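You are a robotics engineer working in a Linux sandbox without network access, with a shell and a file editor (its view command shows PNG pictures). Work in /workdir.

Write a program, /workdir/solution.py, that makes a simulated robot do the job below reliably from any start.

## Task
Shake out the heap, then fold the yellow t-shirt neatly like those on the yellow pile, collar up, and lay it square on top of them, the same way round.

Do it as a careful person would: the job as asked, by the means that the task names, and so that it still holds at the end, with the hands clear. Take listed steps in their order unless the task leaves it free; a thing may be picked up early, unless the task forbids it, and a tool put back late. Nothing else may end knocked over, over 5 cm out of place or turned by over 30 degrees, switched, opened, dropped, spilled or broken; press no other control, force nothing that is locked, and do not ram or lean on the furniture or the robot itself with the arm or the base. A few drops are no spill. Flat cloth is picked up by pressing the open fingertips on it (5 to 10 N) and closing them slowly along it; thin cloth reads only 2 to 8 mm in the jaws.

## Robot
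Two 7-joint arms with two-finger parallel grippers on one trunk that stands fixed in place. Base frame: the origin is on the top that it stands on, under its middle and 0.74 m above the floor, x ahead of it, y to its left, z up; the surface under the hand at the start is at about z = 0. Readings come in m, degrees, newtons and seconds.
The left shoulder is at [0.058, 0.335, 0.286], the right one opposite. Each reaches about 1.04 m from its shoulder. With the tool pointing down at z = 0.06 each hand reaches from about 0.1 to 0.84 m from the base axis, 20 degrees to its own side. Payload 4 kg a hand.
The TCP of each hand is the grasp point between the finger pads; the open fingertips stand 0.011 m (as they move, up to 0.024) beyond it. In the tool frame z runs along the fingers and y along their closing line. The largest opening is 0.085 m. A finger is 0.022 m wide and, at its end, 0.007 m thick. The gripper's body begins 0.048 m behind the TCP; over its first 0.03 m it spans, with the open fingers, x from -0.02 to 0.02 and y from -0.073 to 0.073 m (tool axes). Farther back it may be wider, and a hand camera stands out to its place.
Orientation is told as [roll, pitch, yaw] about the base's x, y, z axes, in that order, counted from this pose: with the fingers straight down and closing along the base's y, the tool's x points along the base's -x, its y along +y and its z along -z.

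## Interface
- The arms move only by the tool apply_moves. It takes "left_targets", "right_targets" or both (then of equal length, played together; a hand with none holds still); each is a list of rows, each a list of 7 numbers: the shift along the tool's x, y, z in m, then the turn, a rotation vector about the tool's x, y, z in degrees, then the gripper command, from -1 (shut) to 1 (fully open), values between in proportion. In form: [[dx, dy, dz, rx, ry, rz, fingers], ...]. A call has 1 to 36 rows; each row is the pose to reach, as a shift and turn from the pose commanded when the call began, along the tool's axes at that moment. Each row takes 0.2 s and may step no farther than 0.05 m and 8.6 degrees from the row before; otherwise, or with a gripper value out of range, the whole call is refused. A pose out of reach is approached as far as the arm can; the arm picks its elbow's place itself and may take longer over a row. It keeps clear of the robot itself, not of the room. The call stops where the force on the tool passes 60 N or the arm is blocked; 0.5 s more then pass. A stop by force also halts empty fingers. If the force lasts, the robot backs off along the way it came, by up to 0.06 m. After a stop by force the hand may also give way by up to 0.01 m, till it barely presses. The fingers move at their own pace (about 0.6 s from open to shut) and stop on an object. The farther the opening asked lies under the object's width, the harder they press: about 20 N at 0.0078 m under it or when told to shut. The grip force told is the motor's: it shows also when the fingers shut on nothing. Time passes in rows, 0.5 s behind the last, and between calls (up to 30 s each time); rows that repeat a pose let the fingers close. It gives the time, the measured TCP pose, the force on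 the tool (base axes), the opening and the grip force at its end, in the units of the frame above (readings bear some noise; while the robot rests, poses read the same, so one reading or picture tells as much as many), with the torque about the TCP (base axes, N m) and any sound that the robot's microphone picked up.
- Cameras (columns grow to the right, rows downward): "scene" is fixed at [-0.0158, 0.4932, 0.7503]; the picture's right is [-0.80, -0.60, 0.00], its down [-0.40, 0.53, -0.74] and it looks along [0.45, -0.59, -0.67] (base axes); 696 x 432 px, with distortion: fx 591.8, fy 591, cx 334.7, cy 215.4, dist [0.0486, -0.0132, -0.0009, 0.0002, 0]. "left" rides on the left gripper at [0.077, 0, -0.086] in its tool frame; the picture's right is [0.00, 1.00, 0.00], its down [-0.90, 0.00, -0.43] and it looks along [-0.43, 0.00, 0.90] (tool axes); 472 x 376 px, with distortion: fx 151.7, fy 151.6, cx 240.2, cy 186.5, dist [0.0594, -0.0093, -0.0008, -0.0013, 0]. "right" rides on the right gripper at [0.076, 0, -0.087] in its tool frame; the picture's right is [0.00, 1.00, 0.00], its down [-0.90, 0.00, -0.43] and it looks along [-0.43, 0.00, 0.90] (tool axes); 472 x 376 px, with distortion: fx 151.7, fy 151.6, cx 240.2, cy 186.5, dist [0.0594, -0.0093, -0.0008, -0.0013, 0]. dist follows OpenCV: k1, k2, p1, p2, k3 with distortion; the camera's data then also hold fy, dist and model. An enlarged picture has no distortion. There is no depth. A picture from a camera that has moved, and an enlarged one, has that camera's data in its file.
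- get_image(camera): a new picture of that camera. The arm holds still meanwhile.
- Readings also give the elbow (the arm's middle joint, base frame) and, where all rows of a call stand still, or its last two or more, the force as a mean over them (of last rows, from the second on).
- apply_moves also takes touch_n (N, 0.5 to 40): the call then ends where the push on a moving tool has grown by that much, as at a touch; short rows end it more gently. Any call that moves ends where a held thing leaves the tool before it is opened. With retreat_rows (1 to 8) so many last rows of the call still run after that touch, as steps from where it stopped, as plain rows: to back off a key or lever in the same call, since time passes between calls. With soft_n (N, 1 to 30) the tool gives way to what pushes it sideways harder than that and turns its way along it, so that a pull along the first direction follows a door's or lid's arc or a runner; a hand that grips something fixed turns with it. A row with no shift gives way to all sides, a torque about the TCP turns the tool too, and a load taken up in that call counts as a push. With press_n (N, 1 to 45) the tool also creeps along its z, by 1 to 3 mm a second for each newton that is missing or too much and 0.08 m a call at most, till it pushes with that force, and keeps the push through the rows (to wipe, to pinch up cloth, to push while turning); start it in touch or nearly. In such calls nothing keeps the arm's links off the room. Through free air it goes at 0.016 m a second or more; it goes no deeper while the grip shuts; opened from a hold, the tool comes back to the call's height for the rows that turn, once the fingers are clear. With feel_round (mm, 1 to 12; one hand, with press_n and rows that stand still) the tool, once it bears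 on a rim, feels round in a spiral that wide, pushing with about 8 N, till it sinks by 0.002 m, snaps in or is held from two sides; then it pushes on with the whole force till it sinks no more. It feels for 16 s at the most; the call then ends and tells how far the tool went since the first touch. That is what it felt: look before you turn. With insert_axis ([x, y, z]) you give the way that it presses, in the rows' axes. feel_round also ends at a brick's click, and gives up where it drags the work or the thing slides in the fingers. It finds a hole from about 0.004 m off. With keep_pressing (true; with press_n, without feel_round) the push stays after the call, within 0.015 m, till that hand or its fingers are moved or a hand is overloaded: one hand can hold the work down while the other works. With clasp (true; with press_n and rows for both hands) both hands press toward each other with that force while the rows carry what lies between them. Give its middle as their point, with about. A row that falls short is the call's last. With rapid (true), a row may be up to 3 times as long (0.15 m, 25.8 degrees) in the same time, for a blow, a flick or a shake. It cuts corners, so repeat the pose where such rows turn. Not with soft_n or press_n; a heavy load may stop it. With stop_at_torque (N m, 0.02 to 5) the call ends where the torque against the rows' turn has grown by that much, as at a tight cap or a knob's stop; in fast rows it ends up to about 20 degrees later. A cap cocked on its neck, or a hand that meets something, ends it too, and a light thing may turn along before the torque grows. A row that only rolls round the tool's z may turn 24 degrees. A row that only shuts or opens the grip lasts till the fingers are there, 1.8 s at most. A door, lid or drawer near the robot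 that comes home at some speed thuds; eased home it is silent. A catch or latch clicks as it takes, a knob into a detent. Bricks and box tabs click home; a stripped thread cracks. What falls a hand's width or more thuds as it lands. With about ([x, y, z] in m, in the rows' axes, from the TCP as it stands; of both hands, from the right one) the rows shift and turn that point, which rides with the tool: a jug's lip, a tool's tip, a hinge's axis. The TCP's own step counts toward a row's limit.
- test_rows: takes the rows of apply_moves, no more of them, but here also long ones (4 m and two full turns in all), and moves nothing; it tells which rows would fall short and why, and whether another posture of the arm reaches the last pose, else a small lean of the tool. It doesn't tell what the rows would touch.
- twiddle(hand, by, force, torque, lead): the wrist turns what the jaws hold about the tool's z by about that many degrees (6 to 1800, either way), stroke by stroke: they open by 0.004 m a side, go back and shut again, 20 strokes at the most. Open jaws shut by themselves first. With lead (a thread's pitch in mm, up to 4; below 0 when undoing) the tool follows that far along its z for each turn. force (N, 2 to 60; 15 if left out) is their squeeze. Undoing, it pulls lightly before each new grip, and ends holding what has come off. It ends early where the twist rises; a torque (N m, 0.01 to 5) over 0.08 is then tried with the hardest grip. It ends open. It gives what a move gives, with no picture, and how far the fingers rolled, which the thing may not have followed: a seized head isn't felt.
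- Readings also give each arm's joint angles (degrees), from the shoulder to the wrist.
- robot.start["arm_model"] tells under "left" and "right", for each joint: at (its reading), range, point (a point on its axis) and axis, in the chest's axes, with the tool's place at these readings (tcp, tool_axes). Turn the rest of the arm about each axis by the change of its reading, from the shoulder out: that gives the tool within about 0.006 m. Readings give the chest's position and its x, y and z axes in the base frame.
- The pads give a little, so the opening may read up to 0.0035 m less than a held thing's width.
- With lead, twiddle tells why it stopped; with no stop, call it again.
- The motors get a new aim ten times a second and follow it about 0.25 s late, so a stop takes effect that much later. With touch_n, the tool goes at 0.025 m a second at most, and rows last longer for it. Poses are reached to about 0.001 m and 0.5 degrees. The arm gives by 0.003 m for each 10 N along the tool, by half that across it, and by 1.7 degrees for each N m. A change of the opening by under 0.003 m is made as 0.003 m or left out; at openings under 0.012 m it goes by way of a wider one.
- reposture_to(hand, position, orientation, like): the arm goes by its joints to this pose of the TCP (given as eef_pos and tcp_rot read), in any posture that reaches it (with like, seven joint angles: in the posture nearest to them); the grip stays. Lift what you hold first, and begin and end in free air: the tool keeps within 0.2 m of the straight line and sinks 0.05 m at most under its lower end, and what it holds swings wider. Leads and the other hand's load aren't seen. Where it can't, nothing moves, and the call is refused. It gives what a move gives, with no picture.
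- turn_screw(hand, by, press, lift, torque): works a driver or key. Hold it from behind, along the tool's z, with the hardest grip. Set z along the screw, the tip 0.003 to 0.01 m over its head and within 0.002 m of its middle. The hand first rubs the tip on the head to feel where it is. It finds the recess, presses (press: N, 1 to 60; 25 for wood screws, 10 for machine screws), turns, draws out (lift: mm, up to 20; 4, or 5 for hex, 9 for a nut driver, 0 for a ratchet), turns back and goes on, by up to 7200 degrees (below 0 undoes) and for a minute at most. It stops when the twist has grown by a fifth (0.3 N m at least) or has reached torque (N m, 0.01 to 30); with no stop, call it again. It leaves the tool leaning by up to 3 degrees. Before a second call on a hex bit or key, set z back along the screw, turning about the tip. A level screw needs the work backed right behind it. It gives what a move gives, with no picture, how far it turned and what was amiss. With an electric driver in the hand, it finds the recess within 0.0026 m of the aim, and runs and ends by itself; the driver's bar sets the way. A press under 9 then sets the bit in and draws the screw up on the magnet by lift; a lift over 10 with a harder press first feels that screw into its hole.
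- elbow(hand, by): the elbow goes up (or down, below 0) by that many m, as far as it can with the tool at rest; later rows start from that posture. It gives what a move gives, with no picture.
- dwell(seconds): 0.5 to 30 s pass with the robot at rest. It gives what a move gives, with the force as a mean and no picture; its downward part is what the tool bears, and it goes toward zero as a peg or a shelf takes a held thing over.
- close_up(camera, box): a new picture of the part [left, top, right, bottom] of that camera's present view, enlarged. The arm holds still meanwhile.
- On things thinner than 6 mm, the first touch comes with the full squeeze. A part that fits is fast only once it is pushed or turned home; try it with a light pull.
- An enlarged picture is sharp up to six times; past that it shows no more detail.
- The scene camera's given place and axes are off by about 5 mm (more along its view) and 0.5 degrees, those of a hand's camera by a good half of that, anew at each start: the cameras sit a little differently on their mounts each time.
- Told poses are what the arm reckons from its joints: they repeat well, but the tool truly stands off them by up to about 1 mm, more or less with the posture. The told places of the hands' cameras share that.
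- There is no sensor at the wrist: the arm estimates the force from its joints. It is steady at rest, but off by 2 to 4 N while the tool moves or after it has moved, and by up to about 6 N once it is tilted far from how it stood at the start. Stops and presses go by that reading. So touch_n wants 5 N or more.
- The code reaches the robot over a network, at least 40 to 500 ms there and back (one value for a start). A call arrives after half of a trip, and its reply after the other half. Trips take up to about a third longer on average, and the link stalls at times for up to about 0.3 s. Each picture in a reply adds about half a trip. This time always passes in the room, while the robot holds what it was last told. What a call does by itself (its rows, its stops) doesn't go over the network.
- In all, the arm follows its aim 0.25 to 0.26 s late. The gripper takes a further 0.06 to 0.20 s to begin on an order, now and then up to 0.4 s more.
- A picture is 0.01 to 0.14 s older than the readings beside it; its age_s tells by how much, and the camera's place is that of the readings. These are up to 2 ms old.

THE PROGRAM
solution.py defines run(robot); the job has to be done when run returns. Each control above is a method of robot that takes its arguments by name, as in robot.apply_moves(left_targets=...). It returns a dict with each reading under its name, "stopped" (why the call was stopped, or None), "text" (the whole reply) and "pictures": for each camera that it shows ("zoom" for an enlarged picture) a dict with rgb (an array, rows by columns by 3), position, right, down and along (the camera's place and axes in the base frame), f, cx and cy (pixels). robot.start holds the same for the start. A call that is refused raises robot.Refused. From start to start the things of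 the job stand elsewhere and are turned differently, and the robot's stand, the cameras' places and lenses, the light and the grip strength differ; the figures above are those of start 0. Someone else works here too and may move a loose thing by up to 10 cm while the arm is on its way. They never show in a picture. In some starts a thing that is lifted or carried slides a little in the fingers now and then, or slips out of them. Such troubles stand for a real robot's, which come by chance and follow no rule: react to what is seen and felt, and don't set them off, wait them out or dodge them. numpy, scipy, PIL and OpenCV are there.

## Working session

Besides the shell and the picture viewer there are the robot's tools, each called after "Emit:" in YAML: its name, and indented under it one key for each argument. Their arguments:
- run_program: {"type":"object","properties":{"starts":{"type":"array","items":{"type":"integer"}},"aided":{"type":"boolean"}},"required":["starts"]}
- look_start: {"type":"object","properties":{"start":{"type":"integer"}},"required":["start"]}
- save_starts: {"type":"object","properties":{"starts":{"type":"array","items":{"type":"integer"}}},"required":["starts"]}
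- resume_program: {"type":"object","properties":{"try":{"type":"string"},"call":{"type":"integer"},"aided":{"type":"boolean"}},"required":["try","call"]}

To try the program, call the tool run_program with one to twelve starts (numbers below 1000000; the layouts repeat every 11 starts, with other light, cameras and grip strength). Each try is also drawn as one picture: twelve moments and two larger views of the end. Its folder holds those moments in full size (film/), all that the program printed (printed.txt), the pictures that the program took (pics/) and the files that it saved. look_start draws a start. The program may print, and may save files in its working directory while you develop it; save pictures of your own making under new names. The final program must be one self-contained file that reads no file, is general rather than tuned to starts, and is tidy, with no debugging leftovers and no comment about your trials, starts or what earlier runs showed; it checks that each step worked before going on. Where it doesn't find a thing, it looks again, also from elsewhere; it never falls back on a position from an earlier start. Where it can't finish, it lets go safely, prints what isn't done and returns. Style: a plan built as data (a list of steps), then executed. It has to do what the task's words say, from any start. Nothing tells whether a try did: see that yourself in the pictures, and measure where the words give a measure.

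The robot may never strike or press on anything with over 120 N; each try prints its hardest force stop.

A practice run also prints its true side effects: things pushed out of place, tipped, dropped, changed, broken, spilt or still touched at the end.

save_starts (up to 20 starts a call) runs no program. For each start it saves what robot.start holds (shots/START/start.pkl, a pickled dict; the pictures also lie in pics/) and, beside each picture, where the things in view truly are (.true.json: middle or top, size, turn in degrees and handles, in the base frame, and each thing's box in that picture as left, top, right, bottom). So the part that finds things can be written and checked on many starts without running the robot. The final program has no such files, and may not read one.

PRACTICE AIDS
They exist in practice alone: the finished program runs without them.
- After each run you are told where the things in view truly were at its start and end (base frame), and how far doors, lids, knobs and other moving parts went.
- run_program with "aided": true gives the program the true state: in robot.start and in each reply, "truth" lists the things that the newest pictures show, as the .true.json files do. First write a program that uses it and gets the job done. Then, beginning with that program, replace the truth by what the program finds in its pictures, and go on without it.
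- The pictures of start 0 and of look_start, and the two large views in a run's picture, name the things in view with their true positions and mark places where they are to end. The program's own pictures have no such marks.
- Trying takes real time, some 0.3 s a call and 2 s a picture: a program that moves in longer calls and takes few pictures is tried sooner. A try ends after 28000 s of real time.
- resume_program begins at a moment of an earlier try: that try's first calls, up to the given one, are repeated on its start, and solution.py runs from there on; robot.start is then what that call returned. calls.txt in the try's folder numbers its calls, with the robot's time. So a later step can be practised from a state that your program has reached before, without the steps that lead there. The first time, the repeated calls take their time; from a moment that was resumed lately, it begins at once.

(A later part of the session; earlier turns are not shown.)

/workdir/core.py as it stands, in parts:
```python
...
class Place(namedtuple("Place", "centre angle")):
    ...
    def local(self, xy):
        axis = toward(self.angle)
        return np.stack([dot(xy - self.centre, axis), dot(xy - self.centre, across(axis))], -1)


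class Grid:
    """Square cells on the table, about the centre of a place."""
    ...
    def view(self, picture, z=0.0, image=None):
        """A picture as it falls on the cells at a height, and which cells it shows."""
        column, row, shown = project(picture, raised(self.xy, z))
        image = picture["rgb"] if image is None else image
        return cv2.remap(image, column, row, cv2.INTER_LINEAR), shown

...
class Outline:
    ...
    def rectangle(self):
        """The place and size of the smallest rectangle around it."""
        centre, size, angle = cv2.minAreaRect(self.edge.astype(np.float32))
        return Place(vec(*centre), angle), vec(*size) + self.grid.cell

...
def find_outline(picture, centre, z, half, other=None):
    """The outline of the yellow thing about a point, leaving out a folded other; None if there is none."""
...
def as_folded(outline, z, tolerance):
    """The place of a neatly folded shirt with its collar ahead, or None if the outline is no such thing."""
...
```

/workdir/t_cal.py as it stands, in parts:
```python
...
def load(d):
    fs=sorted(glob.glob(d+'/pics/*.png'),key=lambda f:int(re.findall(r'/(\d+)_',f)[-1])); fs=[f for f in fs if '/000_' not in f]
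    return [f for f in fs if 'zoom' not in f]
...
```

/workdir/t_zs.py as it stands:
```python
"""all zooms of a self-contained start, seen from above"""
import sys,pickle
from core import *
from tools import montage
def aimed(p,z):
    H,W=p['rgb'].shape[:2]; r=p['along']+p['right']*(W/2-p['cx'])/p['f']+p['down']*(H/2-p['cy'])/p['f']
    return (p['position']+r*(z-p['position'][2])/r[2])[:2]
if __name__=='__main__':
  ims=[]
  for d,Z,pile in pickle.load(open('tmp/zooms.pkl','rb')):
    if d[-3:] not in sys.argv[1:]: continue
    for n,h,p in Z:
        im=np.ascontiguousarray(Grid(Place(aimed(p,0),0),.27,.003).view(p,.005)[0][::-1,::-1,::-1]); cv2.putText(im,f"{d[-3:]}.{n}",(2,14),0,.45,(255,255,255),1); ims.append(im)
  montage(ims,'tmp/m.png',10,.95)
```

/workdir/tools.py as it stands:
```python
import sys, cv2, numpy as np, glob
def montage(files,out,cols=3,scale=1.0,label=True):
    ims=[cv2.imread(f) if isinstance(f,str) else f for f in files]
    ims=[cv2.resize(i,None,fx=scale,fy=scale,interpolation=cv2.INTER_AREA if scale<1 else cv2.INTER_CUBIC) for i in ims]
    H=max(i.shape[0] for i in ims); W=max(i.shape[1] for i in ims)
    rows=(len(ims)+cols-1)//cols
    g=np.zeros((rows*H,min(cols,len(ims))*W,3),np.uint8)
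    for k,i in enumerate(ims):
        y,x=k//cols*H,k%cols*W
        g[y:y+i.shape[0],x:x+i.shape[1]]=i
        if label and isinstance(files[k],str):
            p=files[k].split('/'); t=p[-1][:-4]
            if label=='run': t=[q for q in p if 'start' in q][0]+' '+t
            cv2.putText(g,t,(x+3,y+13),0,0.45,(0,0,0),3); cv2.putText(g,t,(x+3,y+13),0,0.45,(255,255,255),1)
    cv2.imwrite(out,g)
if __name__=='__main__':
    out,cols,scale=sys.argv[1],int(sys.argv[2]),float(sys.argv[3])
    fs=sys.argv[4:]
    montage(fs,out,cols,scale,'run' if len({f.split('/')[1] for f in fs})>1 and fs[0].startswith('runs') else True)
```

View /workdir/tmp/m.png

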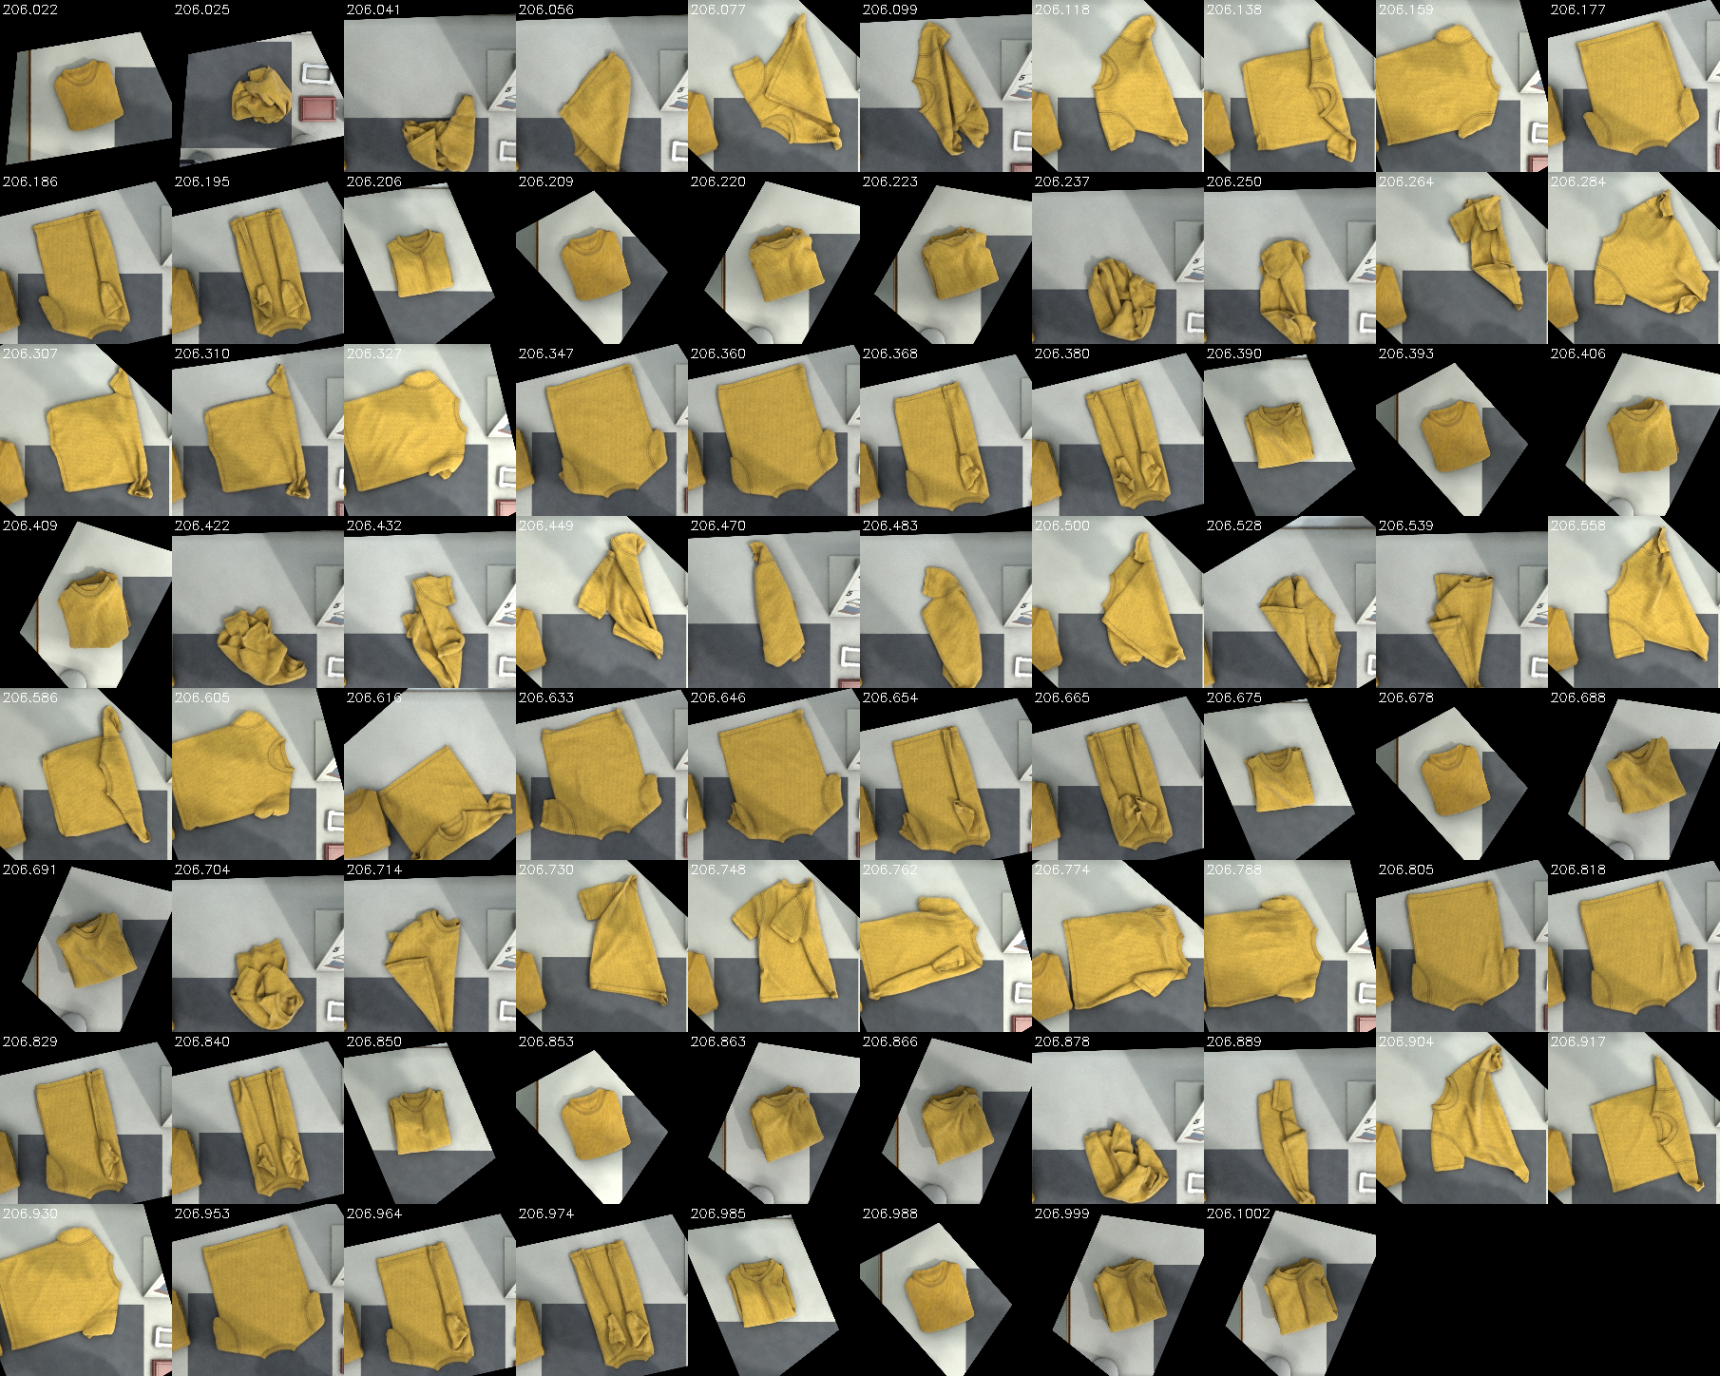

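```bash
cd /workdir; export OMP_NUM_THREADS=1 OPENBLAS_NUM_THREADS=1; python3 - <<'E'
import pickle,glob,json
from core import *
for name,pic,b,pile,t in pickle.load(open('tmp/finals.pkl','rb'))[:30]: print(name,t)
f=glob.glob('shots/*/pics/*scene.true.json')[0]; print(f); print(json.dumps(json.load(open(f)))[:1800])
E
cat hooks.py | head -70
```

```text
026_start173.13 {'name': 'yellow t-shirt', 'centre': [0.305, 0.247, 0.057], 'corners': [[0.265, 0.137, 0.051], [0.401, 0.192, 0.045], [0.345, 0.358, 0.072], [0.209, 0.303, 0.065]], 'top_z': 0.091, 'own_corners': [[0.364, 0.331, 0.044], [0.393, 0.24, 0.043], [0.31, 0.234, 0.052], [0.259, 0.299, 0.058]], 'lies_open': 0.26, 'neck': [0.387, 0.272, 0.053]}
026_start174.12 {'name': 'yellow t-shirt', 'centre': [0.166, 0.518, 0.058], 'corners': [[0.247, 0.431, 0.066], [0.252, 0.575, 0.047], [0.1, 0.611, 0.051], [0.089, 0.432, 0.049]], 'top_z': 0.084, 'own_corners': [[0.227, 0.547, 0.046], [0.248, 0.46, 0.05], [0.16, 0.482, 0.051], [0.153, 0.574, 0.05]], 'lies_open': 0.26, 'neck': [0.251, 0.508, 0.042]}
026_start175.12 {'name': 'yellow t-shirt', 'centre': [0.353, 0.217, 0.057], 'corners': [[0.289, 0.12, 0.075], [0.432, 0.147, 0.043], [0.412, 0.304, 0.054], [0.261, 0.299, 0.06]], 'top_z': 0.086, 'own_corners': [[0.404, 0.277, 0.05], [0.42, 0.186, 0.062], [0.353, 0.184, 0.058], [0.355, 0.275, 0.05]], 'lies_open': 0.25, 'neck': [0.405, 0.221, 0.042]}
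026_start175.23 {'name': 'yellow t-shirt', 'centre': [0.356, 0.216, 0.055], 'corners': [[0.28, 0.116, 0.057], [0.442, 0.139, 0.06], [0.436, 0.304, 0.05], [0.264, 0.299, 0.06]], 'top_z': 0.085, 'own_corners': [[0.425, 0.279, 0.051], [0.429, 0.187, 0.056], [0.358, 0.147, 0.05], [0.361, 0.257, 0.047]], 'lies_open': 0.27, 'neck': [0.448, 0.219, 0.042]}
026_start176.14 {'name': 'yellow t-shirt', 'centre': [0.254, 0.153, 0.056], 'corners': [[0.183, 0.061, 0.051], [0.341, 0.079, 0.049], [0.323, 0.252, 0.043], [0.163, 0.223, 0.058]], 'top_z': 0.078, 'own_corners': [[0.331, 0.219, 0.046], [0.346, 0.124, 0.05], [0.234, 0.095, 0.049], [0.225, 0.213, 0.05]], 'lies_open': 0.26, 'neck': [0.342, 0.162, 0.047]}
026_start178.14 {'name': 'yellow t-shirt', 'centre': [0.133, 0.112, 0.056], 'corners': [[0.103, 0.004, 0.054], [0.256, 0.084, 0.061], [0.172, 0.232, 0.058], [0.016, 0.131, 0.058]], 'top_z': 0.082, 'own_corners': [[0.197, 0.071, 0.047], [0.117, 0.032, 0.055], [0.143, 0.107, 0.047], [0.182, 0.123, 0.049]], 'lies_open': 0.27, 'neck': [0.177, 0.06, 0.043]}
026_start179.14 {'name': 'yellow t-shirt', 'centre': [0.147, 0.147, 0.058], 'corners': [[0.034, 0.117, 0.063], [0.169, 0.033, 0.077], [0.282, 0.148, 0.051], [0.156, 0.258, 0.056]], 'top_z': 0.092, 'own_corners': [[0.267, 0.132, 0.047], [0.173, 0.066, 0.055], [0.13, 0.134, 0.051], [0.164, 0.25, 0.055]], 'lies_open': 0.26, 'neck': [0.215, 0.1, 0.049]}
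026_start180.14 {'name': 'yellow t-shirt', 'centre': [0.164, 0.149, 0.058], 'corners': [[0.093, 0.055, 0.057], [0.246, 0.074, 0.057], [0.236, 0.229, 0.057], [0.084, 0.233, 0.048]], 'top_z': 0.085, 'own_corners': [[0.205, 0.192, 0.042], [0.23, 0.136, 0.047], [0.152, 0.101, 0.049], [0.156, 0.201, 0.057]], 'lies_open': 0.25, 'neck': [0.25, 0.142, 0.042]}
026_start182.14 {'name': 'yellow t-shirt', 'centre': [0.305, 0.199, 0.057], 'corners': [[0.242, 0.098, 0.06], [0.403, 0.139, 0.072], [0.365, 0.297, 0.075], [0.212, 0.269, 0.054]], 'top_z': 0.086, 'own_corners': [[0.379, 0.268, 0.05], [0.395, 0.171, 0.052], [0.302, 0.142, 0.056], [0.265, 0.255, 0.05]], 'lies_open': 0.26, 'neck': [0.39, 0.216, 0.046]}
026_start183.12 {'name': 'yellow t-shirt', 'centre': [0.37, 0.264, 0.057], 'corners': [[0.363, 0.147, 0.056], [0.489, 0.238, 0.044], [0.39, 0.374, 0.061], [0.255, 0.29, 0.055]], 'top_z': 0.087, 'own_corners': [[0.408, 0.342, 0.046], [0.468, 0.264, 0.059], [0.399, 0.233, 0.052], [0.309, 0.294, 0.059]], 'lies_open': 0.27, 'neck': [0.441, 0.3, 0.047]}
026_start184.10 {'name': 'yellow t-shirt', 'centre': [0.31, 0.249, 0.054], 'corners': [[0.264, 0.136, 0.05], [0.424, 0.195, 0.053], [0.369, 0.351, 0.049], [0.197, 0.301, 0.058]], 'top_z': 0.076, 'own_corners': [[0.359, 0.313, 0.044], [0.386, 0.242, 0.054], [0.338, 0.283, 0.061], [0.279, 0.309, 0.051]], 'lies_open': 0.28, 'neck': [0.401, 0.283, 0.042]}
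033_start185.12 {'name': 'yellow t-shirt', 'centre': [0.173, 0.519, 0.056], 'corners': [[0.251, 0.426, 0.065], [0.266, 0.584, 0.046], [0.09, 0.605, 0.057], [0.088, 0.444, 0.061]], 'top_z': 0.08, 'own_corners': [[0.25, 0.554, 0.045], [0.254, 0.475, 0.048], [0.156, 0.469, 0.05], [0.18, 0.561, 0.05]], 'lies_open': 0.27, 'neck': [0.263, 0.504, 0.042]}
033_start186.12 {'name': 'yellow t-shirt', 'centre': [0.356, 0.213, 0.058], 'corners': [[0.289, 0.12, 0.055], [0.426, 0.139, 0.064], [0.425, 0.299, 0.051], [0.262, 0.279, 0.057]], 'top_z': 0.089, 'own_corners': [[0.421, 0.262, 0.051], [0.42, 0.181, 0.046], [0.366, 0.189, 0.059], [0.35, 0.284, 0.052]], 'lies_open': 0.24, 'neck': [0.434, 0.22, 0.044]}
033_start187.14 {'name': 'yellow t-shirt', 'centre': [0.237, 0.153, 0.05], 'corners': [[0.118, 0.08, 0.015], [0.33, 0.09, 0.042], [0.315, 0.257, 0.054], [0.132, 0.23, 0.003]], 'top_z': 0.082, 'own_corners': [[0.143, 0.229, 0.002], [0.267, 0.258, 0.063], [0.203, 0.147, 0.047], [0.083, 0.143, 0.002]], 'lies_open': 0.34, 'neck': [0.256, 0.241, 0.069]}
033_start188.14 {'name': 'yellow t-shirt', 'centre': [0.241, 0.49, 0.056], 'corners': [[0.281, 0.379, 0.047], [0.347, 0.52, 0.051], [0.211, 0.603, 0.063], [0.123, 0.455, 0.056]], 'top_z': 0.08, 'own_corners': [[0.322, 0.483, 0.052], [0.273, 0.421, 0.057], [0.228, 0.45, 0.049], [0.255, 0.528, 0.054]], 'lies_open': 0.27, 'neck': [0.304, 0.452, 0.042]}
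033_start190.14 {'name': 'yellow t-shirt', 'centre': [0.148, 0.149, 0.056], 'corners': [[0.028, 0.129, 0.058], [0.158, 0.043, 0.056], [0.268, 0.157, 0.067], [0.146, 0.266, 0.053]], 'top_z': 0.081, 'own_corners': [[0.25, 0.134, 0.052], [0.173, 0.085, 0.042], [0.091, 0.112, 0.049], [0.15, 0.159, 0.046]], 'lies_open': 0.26, 'neck': [0.213, 0.097, 0.045]}
033_start191.14 {'name': 'yellow t-shirt', 'centre': [0.17, 0.15, 0.055], 'corners': [[0.092, 0.06, 0.056], [0.256, 0.082, 0.076], [0.243, 0.237, 0.045], [0.092, 0.233, 0.062]], 'top_z': 0.083, 'own_corners': [[0.263, 0.212, 0.049], [0.267, 0.115, 0.044], [0.159, 0.096, 0.049], [0.15, 0.227, 0.05]], 'lies_open': 0.26, 'neck': [0.255, 0.151, 0.042]}
033_start193.11 {'name': 'yellow t-shirt', 'centre': [0.3, 0.196, 0.058], 'corners': [[0.244, 0.099, 0.056], [0.397, 0.141, 0.049], [0.361, 0.295, 0.047], [0.205, 0.257, 0.051]], 'top_z': 0.095, 'own_corners': [[0.386, 0.266, 0.047], [0.404, 0.168, 0.055], [0.309, 0.128, 0.054], [0.245, 0.232, 0.056]], 'lies_open': 0.25, 'neck': [0.383, 0.22, 0.059]}
033_start193.31 {'name': 'yellow t-shirt', 'centre': [0.302, 0.193, 0.058], 'corners': [[0.235, 0.098, 0.057], [0.39, 0.137, 0.059], [0.37, 0.303, 0.04], [0.209, 0.258, 0.054]], 'top_z': 0.083, 'own_corners': [[0.377, 0.259, 0.048], [0.388, 0.175, 0.046], [0.3, 0.147, 0.049], [0.312, 0.195, 0.053]], 'lies_open': 0.25, 'neck': [0.384, 0.218, 0.043]}
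033_start194.11 {'name': 'yellow t-shirt', 'centre': [0.365, 0.258, 0.057], 'corners': [[0.341, 0.144, 0.07], [0.468, 0.214, 0.056], [0.392, 0.366, 0.052], [0.254, 0.293, 0.057]], 'top_z': 0.085, 'own_corners': [[0.402, 0.333, 0.049], [0.463, 0.259, 0.048], [0.388, 0.209, 0.05], [0.356, 0.258, 0.045]], 'lies_open': 0.25, 'neck': [0.433, 0.306, 0.047]}
033_start195.24 {'name': 'yellow t-shirt', 'centre': [0.303, 0.247, 0.056], 'corners': [[0.267, 0.142, 0.053], [0.412, 0.204, 0.069], [0.339, 0.345, 0.064], [0.199, 0.304, 0.062]], 'top_z': 0.08, 'own_corners': [[0.354, 0.297, 0.042], [0.397, 0.228, 0.048], [0.304, 0.194, 0.049], [0.275, 0.298, 0.05]], 'lies_open': 0.26, 'neck': [0.391, 0.272, 0.048]}
033_start196.13 {'name': 'yellow t-shirt', 'centre': [0.167, 0.51, 0.058], 'corners': [[0.234, 0.421, 0.068], [0.241, 0.596, 0.052], [0.105, 0.607, 0.055], [0.079, 0.437, 0.071]], 'top_z': 0.089, 'own_corners': [[0.227, 0.558, 0.05], [0.247, 0.467, 0.047], [0.111, 0.462, 0.05], [0.192, 0.595, 0.059]], 'lies_open': 0.25, 'neck': [0.251, 0.486, 0.047]}
shots/3/pics/000_scene.true.json
{"time_s": 0.0, "things": [{"name": "yellow t-shirt", "centre": [-0.097, -0.229, 0.03], "corners": [[-0.12, -0.338, 0.002], [-0.011, -0.229, 0.005], [-0.12, -0.145, 0.016], [-0.189, -0.201, 0.004]], "top_z": 0.098, "own_corners": [[-0.124, -0.281, 0.002], [-0.177, -0.242, 0.002], [-0.156, -0.176, 0.002], [-0.061, -0.231, 0.001]], "lies_open": 0.2, "neck": [-0.135, -0.194, 0.038], "box": [283, 162, 365, 233]}]}
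"""development logging around core"""
import os,re,time,numpy as np,cv2,pickle
import core
START=int((re.findall(r'start(\d+)',os.getcwd()) or [0])[0])
T0=time.time(); LIMIT=[1e9]
def log(*a):
    with open('log.txt','a') as f: print(*a,file=f)
def R(v,n=3): return np.round(np.asarray(v,float),n).tolist()
class Spy:
    def __init__(s,robot): s.r=robot; s.start=robot.start; s.Refused=robot.Refused; s.n=0; s.truth=None
    def __getattr__(s,name):
        def call(**kw):
            if time.time()-T0>LIMIT[0]: raise SystemError('dev time cap')
            t=time.time()
            try: a=getattr(s.r,name)(**kw); s.n+=1
            except s.Refused as e: log('! refused',name,str(e)[:200]); raise
            if 'left_eef_pos' in a:
                extra=[l for l in a['text'].split('\n') if not re.match(r'(time_s|left_|right_|chest|left joints|right joints|stops so)',l) and l]
                rows=len(kw.get('left_targets') or kw.get('right_targets') or [])
                log(f'  #{s.n}',name[:5],rows,{k:v for k,v in kw.items() if 'targets' not in k} or '',f"t{a['time_s']} ({time.time()-t:.0f}s)",extra or '',*[f"{h[0]} {R(a[h+'_eef_pos'])} F{[round(v) for v in a[h+'_wrist_force']]} w{a[h+'_gripper_width']} J{[round(v) for v in a[h+'_joint angles']]} e{a[h+'_elbow'][2]:.2f} |".replace(', ',',') for h in core.HANDS])
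            for t in a.get('truth',[]):
                if t['name']=='yellow t-shirt' and name=='close_up': s.truth=t; log(f'  #{s.n} truth',t['own_corners'],t['neck'],t['lies_open'],t['top_z'])
            return a
        return call
import functools
from core import *
STATE={'n':0,'outline':None,'marks':[],'label':''}
def draw():
    o=STATE['outline']
    if o is None: return
    g=o.grid; rgb,_=g.view(o.picture,STATE.get('z',0.005)); im=rgb[...,::-1].copy()
    px=lambda xy:tuple(int(round(v)) for v in g.index(np.asarray(xy)[:2])[::-1])
    for xy,col in STATE['marks']: cv2.circle(im,px(xy),3,col,1)
    c=np.round(g.index(o.centre)).astype(int); h=min(150,int(g.half/g.cell)); im=cv2.copyMakeBorder(im,h,h,h,h,0)[c[0]:c[0]+2*h,c[1]:c[1]+2*h]
    im=cv2.resize(np.ascontiguousarray(im[::-1,::-1]),(300,300),interpolation=cv2.INTER_CUBIC)
    t=f"{START}.{STATE['n']} {STATE['label']}"; cv2.putText(im,t,(2,14),0,0.5,(0,0,0),3); cv2.putText(im,t,(2,14),0,0.5,(255,255,255),1)
    cv2.imwrite(f"v{STATE['n']:02d}.png",im)
def fmt(v):
    if isinstance(v,Place): return f'P({R(v.centre)},{v.angle:.0f})'
    if isinstance(v,Haul): return 'Haul'+str(v.hands)+'->'+str(R(v.way(v.points,v.hands or (0,1)[:len(v.points)])[1][-1].points,2))
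    if isinstance(v,np.ndarray): return str(R(v))
    if isinstance(v,(tuple,list)): return '('+','.join(map(fmt,v))+')'
    if isinstance(v,float): return f'{v:.4f}'
    if isinstance(v,Outline): return f'O({R(v.centre)},{v.area:.4f},{v.whole})'
    return str(v)[:40]
def trace(owner,name,before=None,after=None,quiet=False):
    f=getattr(owner,name)
    @functools.wraps(f)
    def g(*a,**k):
        if before: before(*a,**k)
        if not quiet and isinstance(owner,type): log('>',name,*[fmt(v) for v in a[1:]],k or '')
        try: r=f(*a,**k)
        except Exception as e:
            if not getattr(e,'told',0): log('!',name,repr(e)); e.told=1; STATE['label']+=' !'+str(e)[:14]; draw()
            raise
        if after: after(r,*a,**k)
        if not quiet and r is not None: log('<',name,fmt(r))
        return r
    setattr(owner,name,g)
NAMES=np.repeat('far near bend+ bend- twist tw cross apartL apartR lean axis'.split(),[2,2,2,2,2,2,1,20,20,2,2]).tolist()+[f'{n}{h}{i}' for h in 'LR' for n,c in (('trunk',16),('floor',14),('clutter',16),('tall',16),('wall',16)) for i in range(c)]
def install():
    def looked(o,arms,target,radius,z,*a,**k):
        STATE.update(n=STATE['n']+1,outline=o,marks=[],label='',z=z); t=getattr(arms.robot,'truth',None)
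        if t: STATE['marks']=[(p,(0,0,255)) for p in t['own_corners'][:2]]+[(p,(0,200,0)) for p in t['own_corners'][2:]]+[(t['neck'],(255,255,255))]
        draw(); pickle.dump((o.picture,target,radius,z,t),open(f"o{STATE['n']:02d}.pkl",'wb'))
    def taking(arms,points,grip,hold):
        STATE['marks']+=[(p,(255,0,0)) for p in points]
        STATE['label']+=' '+('one' if len(points)==1 else 'tips' if grip.outward is None else 'edge')+f'{hold.cost:.0f}'; draw()
    fit=core.fit_path
    def fit2(aims,straining,stiffness=1.0):
```

```bash
cd /workdir; export OMP_NUM_THREADS=1 OPENBLAS_NUM_THREADS=1; python3 - <<'E'
import pickle,glob,json
from core import *
for t in json.load(open('shots/0/pics/000_scene.true.json'))['things']:
    if 'folded' in t['name']: print(t)
np.set_printoptions(linewidth=200)
for name,pic,b,pile,t in pickle.load(open('tmp/finals.pkl','rb')):
    c=pile.local(np.array(t['corners'])[:,:2]); n=pile.local(np.array(t['neck'])[:2]); h=pile.local(np.array(t['own_corners'])[:2,:2])
    print(name,'fold',np.sort(c[:,0])[:2].round(3),'top corners',np.sort(c[:,0])[2:].round(3),'neck',n.round(3),'hem',h[:,0].round(3),'sides',c[:,1].min().round(3),c[:,1].max().round(3))
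E
```

```text
{'name': 'folded yellow t-shirt', 'centre': [0.256, 0.16, 0.03], 'size': [0.18, 0.199, 0.02], 'yaw': -82.0, 'tilt': 0, 'foot_top_z': [0.02, 0.041], 'box': [278, 333, 402, 441]}
{'name': 'folded yellow t-shirt', 'centre': [0.249, 0.167, 0.01], 'size': [0.18, 0.199, 0.02], 'yaw': -85.0, 'tilt': 0, 'foot_top_z': [-0.002, 0.022], 'box': [380, 393, 404, 441]}
026_start173.13 fold [-0.084 -0.08 ] top corners [0.063 0.067] neck [ 0.077 -0.006] hem [0.075 0.071] sides -0.091 0.09
026_start174.12 fold [-0.087 -0.076] top corners [0.069 0.081] neck [0.076 0.005] hem [0.047 0.079] sides -0.09 0.089
026_start175.12 fold [-0.087 -0.084] top corners [0.061 0.063] neck [ 0.045 -0.003] hem [0.052 0.055] sides -0.087 0.094
026_start175.23 fold [-0.093 -0.084] top corners [0.07  0.087] neck [ 0.087 -0.011] hem [0.073 0.064] sides -0.09 0.094
026_start176.14 fold [-0.084 -0.081] top corners [0.075 0.081] neck [ 0.088 -0.008] hem [0.085 0.086] sides -0.09 0.083
026_start178.14 fold [-0.091 -0.085] top corners [0.069 0.079] neck [0.059 0.01 ] hem [0.06  0.052] sides -0.091 0.095
026_start179.14 fold [-0.081 -0.075] top corners [0.077 0.092] neck [0.07  0.007] hem [0.091 0.059] sides -0.094 0.092
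026_start180.14 fold [-0.084 -0.08 ] top corners [0.07  0.071] neck [ 0.079 -0.016] hem [0.038 0.059] sides -0.091 0.087
026_start182.14 fold [-0.087 -0.084] top corners [0.072 0.079] neck [0.081 0.002] hem [0.08  0.077] sides -0.086 0.088
026_start183.12 fold [-0.085 -0.066] top corners [0.074 0.089] neck [ 0.079 -0.006] hem [0.073 0.084] sides -0.097 0.084
026_start184.10 fold [-0.094 -0.084] top corners [0.085 0.086] neck [ 0.093 -0.   ] hem [0.063 0.065] sides -0.095 0.083
033_start185.12 fold [-0.095 -0.08 ] top corners [0.082 0.084] neck [0.087 0.   ] hem [0.069 0.082] sides -0.079 0.083
033_start186.12 fold [-0.091 -0.083] top corners [0.055 0.073] neck [ 0.073 -0.007] hem [0.065 0.054] sides -0.088 0.073
033_start187.14 fold [-0.144 -0.109] top corners [0.068 0.076] neck [0.016 0.082] hem [-0.098  0.029] sides -0.078 0.089
033_start188.14 fold [-0.088 -0.083] top corners [0.076 0.087] neck [ 0.072 -0.004] hem [0.072 0.06 ] sides -0.089 0.083
033_start190.14 fold [-0.093 -0.088] top corners [0.062 0.076] neck [0.071 0.003] hem [0.076 0.047] sides -0.088 0.092
033_start191.14 fold [-0.084 -0.075] top corners [0.076 0.081] neck [ 0.084 -0.005] hem [0.095 0.094] sides -0.088 0.085
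033_start193.11 fold [-0.091 -0.085] top corners [0.07  0.073] neck [0.076 0.005] hem [0.088 0.086] sides -0.084 0.083
033_start193.31 fold [-0.093 -0.088] top corners [0.067 0.079] neck [0.076 0.004] hem [0.077 0.072] sides -0.086 0.09
033_start194.11 fold [-0.085 -0.085] top corners [0.06  0.071] neck [0.076 0.006] hem [0.063 0.079] sides -0.091 0.084
033_start195.24 fold [-0.088 -0.08 ] top corners [0.057 0.078] neck [ 0.081 -0.008] hem [0.055 0.072] sides -0.088 0.088
033_start196.13 fold [-0.084 -0.079] top corners [0.057 0.072] neck [ 0.081 -0.018] hem [0.048 0.079] sides -0.088 0.09
```

```bash
cd /workdir; export OMP_NUM_THREADS=1 OPENBLAS_NUM_THREADS=1
cat > t_bd.py <<'E'
import pickle
from core import *
from tools import montage
from t_zs import aimed
ims=[]
def draw(p,place,z,label):
    g=Grid(place,.13,.0007); im=np.ascontiguousarray(g.view(p,z)[0][::-1,::-1,::-1]); n=len(g.ticks)-1
    px=lambda a,b:(int(n-(b+.13)/.0007),int(n-(a+.13)/.0007))
    cv2.rectangle(im,px(.0995,.09),px(-.0995,-.09),(255,0,0),1); cv2.putText(im,label,(2,14),0,.5,(255,255,255),1); ims.append(im)
for d,Z,pile in pickle.load(open('tmp/zooms.pkl','rb')):
    if d[-3:] not in ('197','200','202','207'): continue
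    n,h,p=Z[-3]; draw(p,pile,.04,d[-3:]+' pile')
    n,h,p=Z[-4]; o=find_outline(p,aimed(p,.02),.012,.27,pile); b=as_folded(o,.02,.05); draw(p,b,.015,'bundle '+str(np.round(o.rectangle()[1],3)))
    for n,h,p in Z[-2:]: draw(p,pile,.055,'final')
montage(ims,'tmp/m.png',4,1)
E
python3 t_bd.py
```

```text
(no output)
```

View /workdir/tmp/m.png

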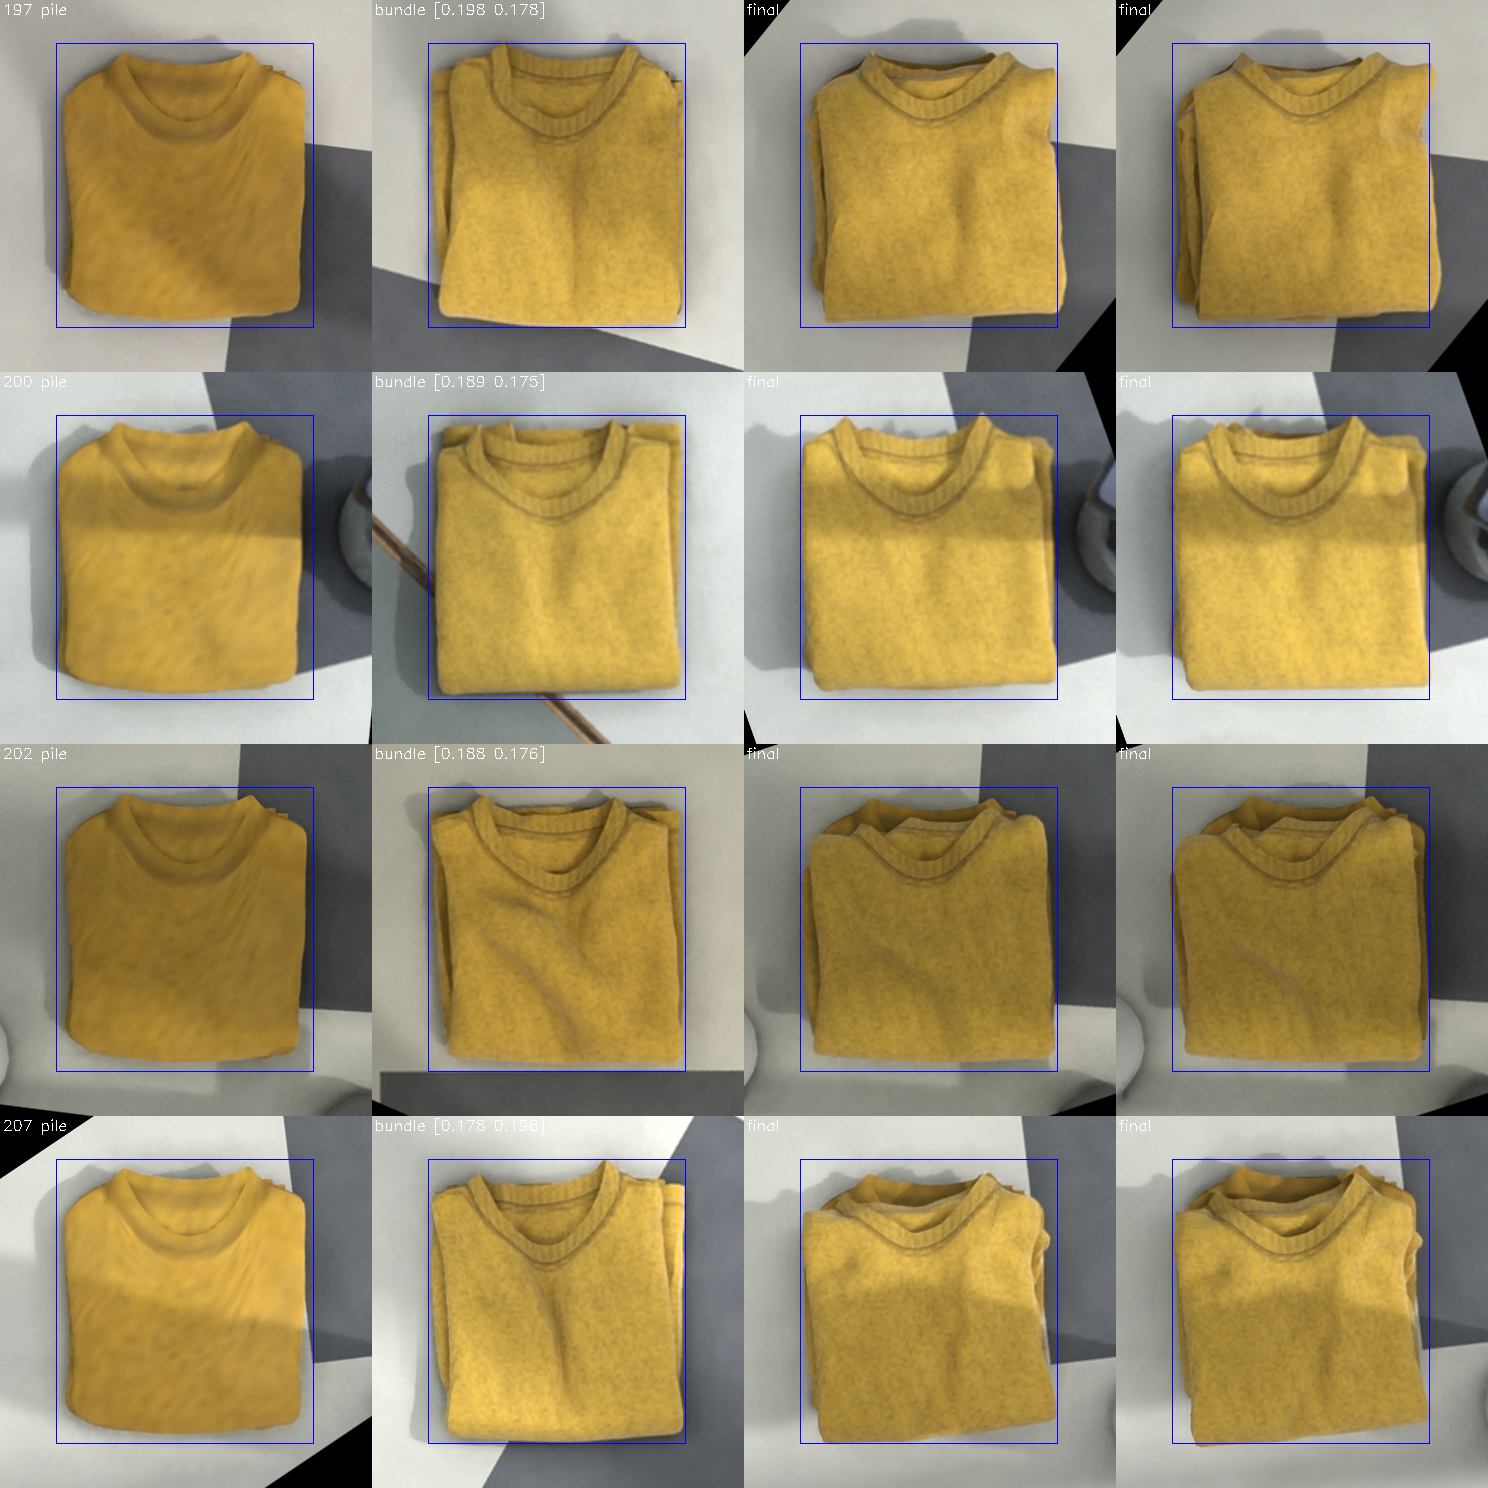

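```bash
cd /workdir; export OMP_NUM_THREADS=1 OPENBLAS_NUM_THREADS=1
cat > t_bl.py <<'E'
import pickle,sys
from core import *
from tools import montage
rows=[];ims=[]
def draw(p,place,z,label):
    g=Grid(place,.12,.0012); im=np.ascontiguousarray(g.view(p,z)[0][::-1,::-1,::-1]); cv2.putText(im,label,(2,14),0,.45,(255,255,255),1); return im
for name,pic,b,pile,t in pickle.load(open('tmp/finals.pkl','rb')):
    d,n=name.split('.'); p,target,radius,z,tb=pickle.load(open(f'runs/{d}/o{int(n)-2:02d}.pkl','rb'))
    o=find_outline(p,target,.012,.27,pile); B=as_folded(o,.02,.05)
    if not B or not tb: continue
    def m(t,P):
        c=P.local(np.array(t['corners'])[:,:2]); f=np.sort(c[:,0])[:2].mean()
        return P.local(np.array(t['neck'])[:2])[0]-f, P.local(np.array(t['own_corners'])[:2,:2])[:,0].mean()-f, np.sort(c[:,0])[2:].mean()-f, t['top_z']
    u,v=m(tb,B),m(t,pile)
    rows.append((u[2]-u[0],name,u,v,draw(p,B,.015,name[9:]+' %.3f'%(u[2]-u[0])),draw(pic,pile,.06,'')))
for e,name,u,v,a,b in sorted(rows,key=lambda r:r[0]):
    print(name,'expo %.3f'%e,'bundle neck,hem,corner,top',np.round(u,3),'final',np.round(v,3)); ims+=[a,b]
montage(ims,'tmp/m.png',8,1)
E
python3 t_bl.py
```

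```text
026_start175.12 expo -0.014 bundle neck,hem,corner,top [0.183 0.16  0.169 0.037] final [0.13  0.139 0.148 0.086]
026_start184.10 expo -0.014 bundle neck,hem,corner,top [0.182 0.158 0.168 0.045] final [0.182 0.153 0.175 0.076]
033_start188.14 expo -0.012 bundle neck,hem,corner,top [0.181 0.158 0.168 0.034] final [0.157 0.151 0.167 0.08 ]
026_start178.14 expo -0.012 bundle neck,hem,corner,top [0.175 0.163 0.163 0.041] final [0.147 0.144 0.162 0.082]
033_start186.12 expo -0.011 bundle neck,hem,corner,top [0.175 0.162 0.165 0.044] final [0.16  0.147 0.151 0.089]
033_start185.12 expo -0.010 bundle neck,hem,corner,top [0.181 0.174 0.171 0.039] final [0.175 0.163 0.171 0.08 ]
026_start180.14 expo -0.009 bundle neck,hem,corner,top [0.176 0.166 0.167 0.038] final [0.161 0.13  0.153 0.085]
026_start175.23 expo -0.007 bundle neck,hem,corner,top [0.179 0.162 0.173 0.037] final [0.176 0.157 0.167 0.085]
026_start174.12 expo -0.006 bundle neck,hem,corner,top [0.174 0.165 0.167 0.046] final [0.157 0.144 0.156 0.084]
026_start183.12 expo -0.004 bundle neck,hem,corner,top [0.169 0.165 0.166 0.047] final [0.155 0.154 0.157 0.087]
033_start193.31 expo 0.000 bundle neck,hem,corner,top [0.168 0.17  0.168 0.051] final [0.167 0.165 0.163 0.083]
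033_start190.14 expo 0.001 bundle neck,hem,corner,top [0.171 0.171 0.172 0.037] final [0.161 0.152 0.159 0.081]
033_start195.24 expo 0.004 bundle neck,hem,corner,top [0.173 0.175 0.177 0.039] final [0.165 0.147 0.152 0.08 ]
026_start182.14 expo 0.005 bundle neck,hem,corner,top [0.173 0.177 0.178 0.04 ] final [0.166 0.164 0.161 0.086]
033_start196.13 expo 0.006 bundle neck,hem,corner,top [0.165 0.172 0.171 0.047] final [0.162 0.145 0.146 0.089]
033_start194.11 expo 0.006 bundle neck,hem,corner,top [0.171 0.174 0.177 0.036] final [0.161 0.156 0.15  0.085]
026_start176.14 expo 0.007 bundle neck,hem,corner,top [0.172 0.178 0.179 0.035] final [0.17  0.168 0.161 0.078]
026_start179.14 expo 0.011 bundle neck,hem,corner,top [0.166 0.172 0.177 0.06 ] final [0.148 0.153 0.162 0.092]
026_start173.13 expo 0.017 bundle neck,hem,corner,top [0.158 0.174 0.174 0.057] final [0.159 0.155 0.147 0.091]
033_start193.11 expo 0.026 bundle neck,hem,corner,top [0.159 0.179 0.184 0.045] final [0.164 0.175 0.159 0.095]
033_start191.14 expo 0.029 bundle neck,hem,corner,top [0.148 0.177 0.176 0.039] final [0.163 0.174 0.158 0.083]
033_start187.14 expo 0.033 bundle neck,hem,corner,top [0.14  0.077 0.173 0.072] final [0.142 0.092 0.198 0.082]
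```

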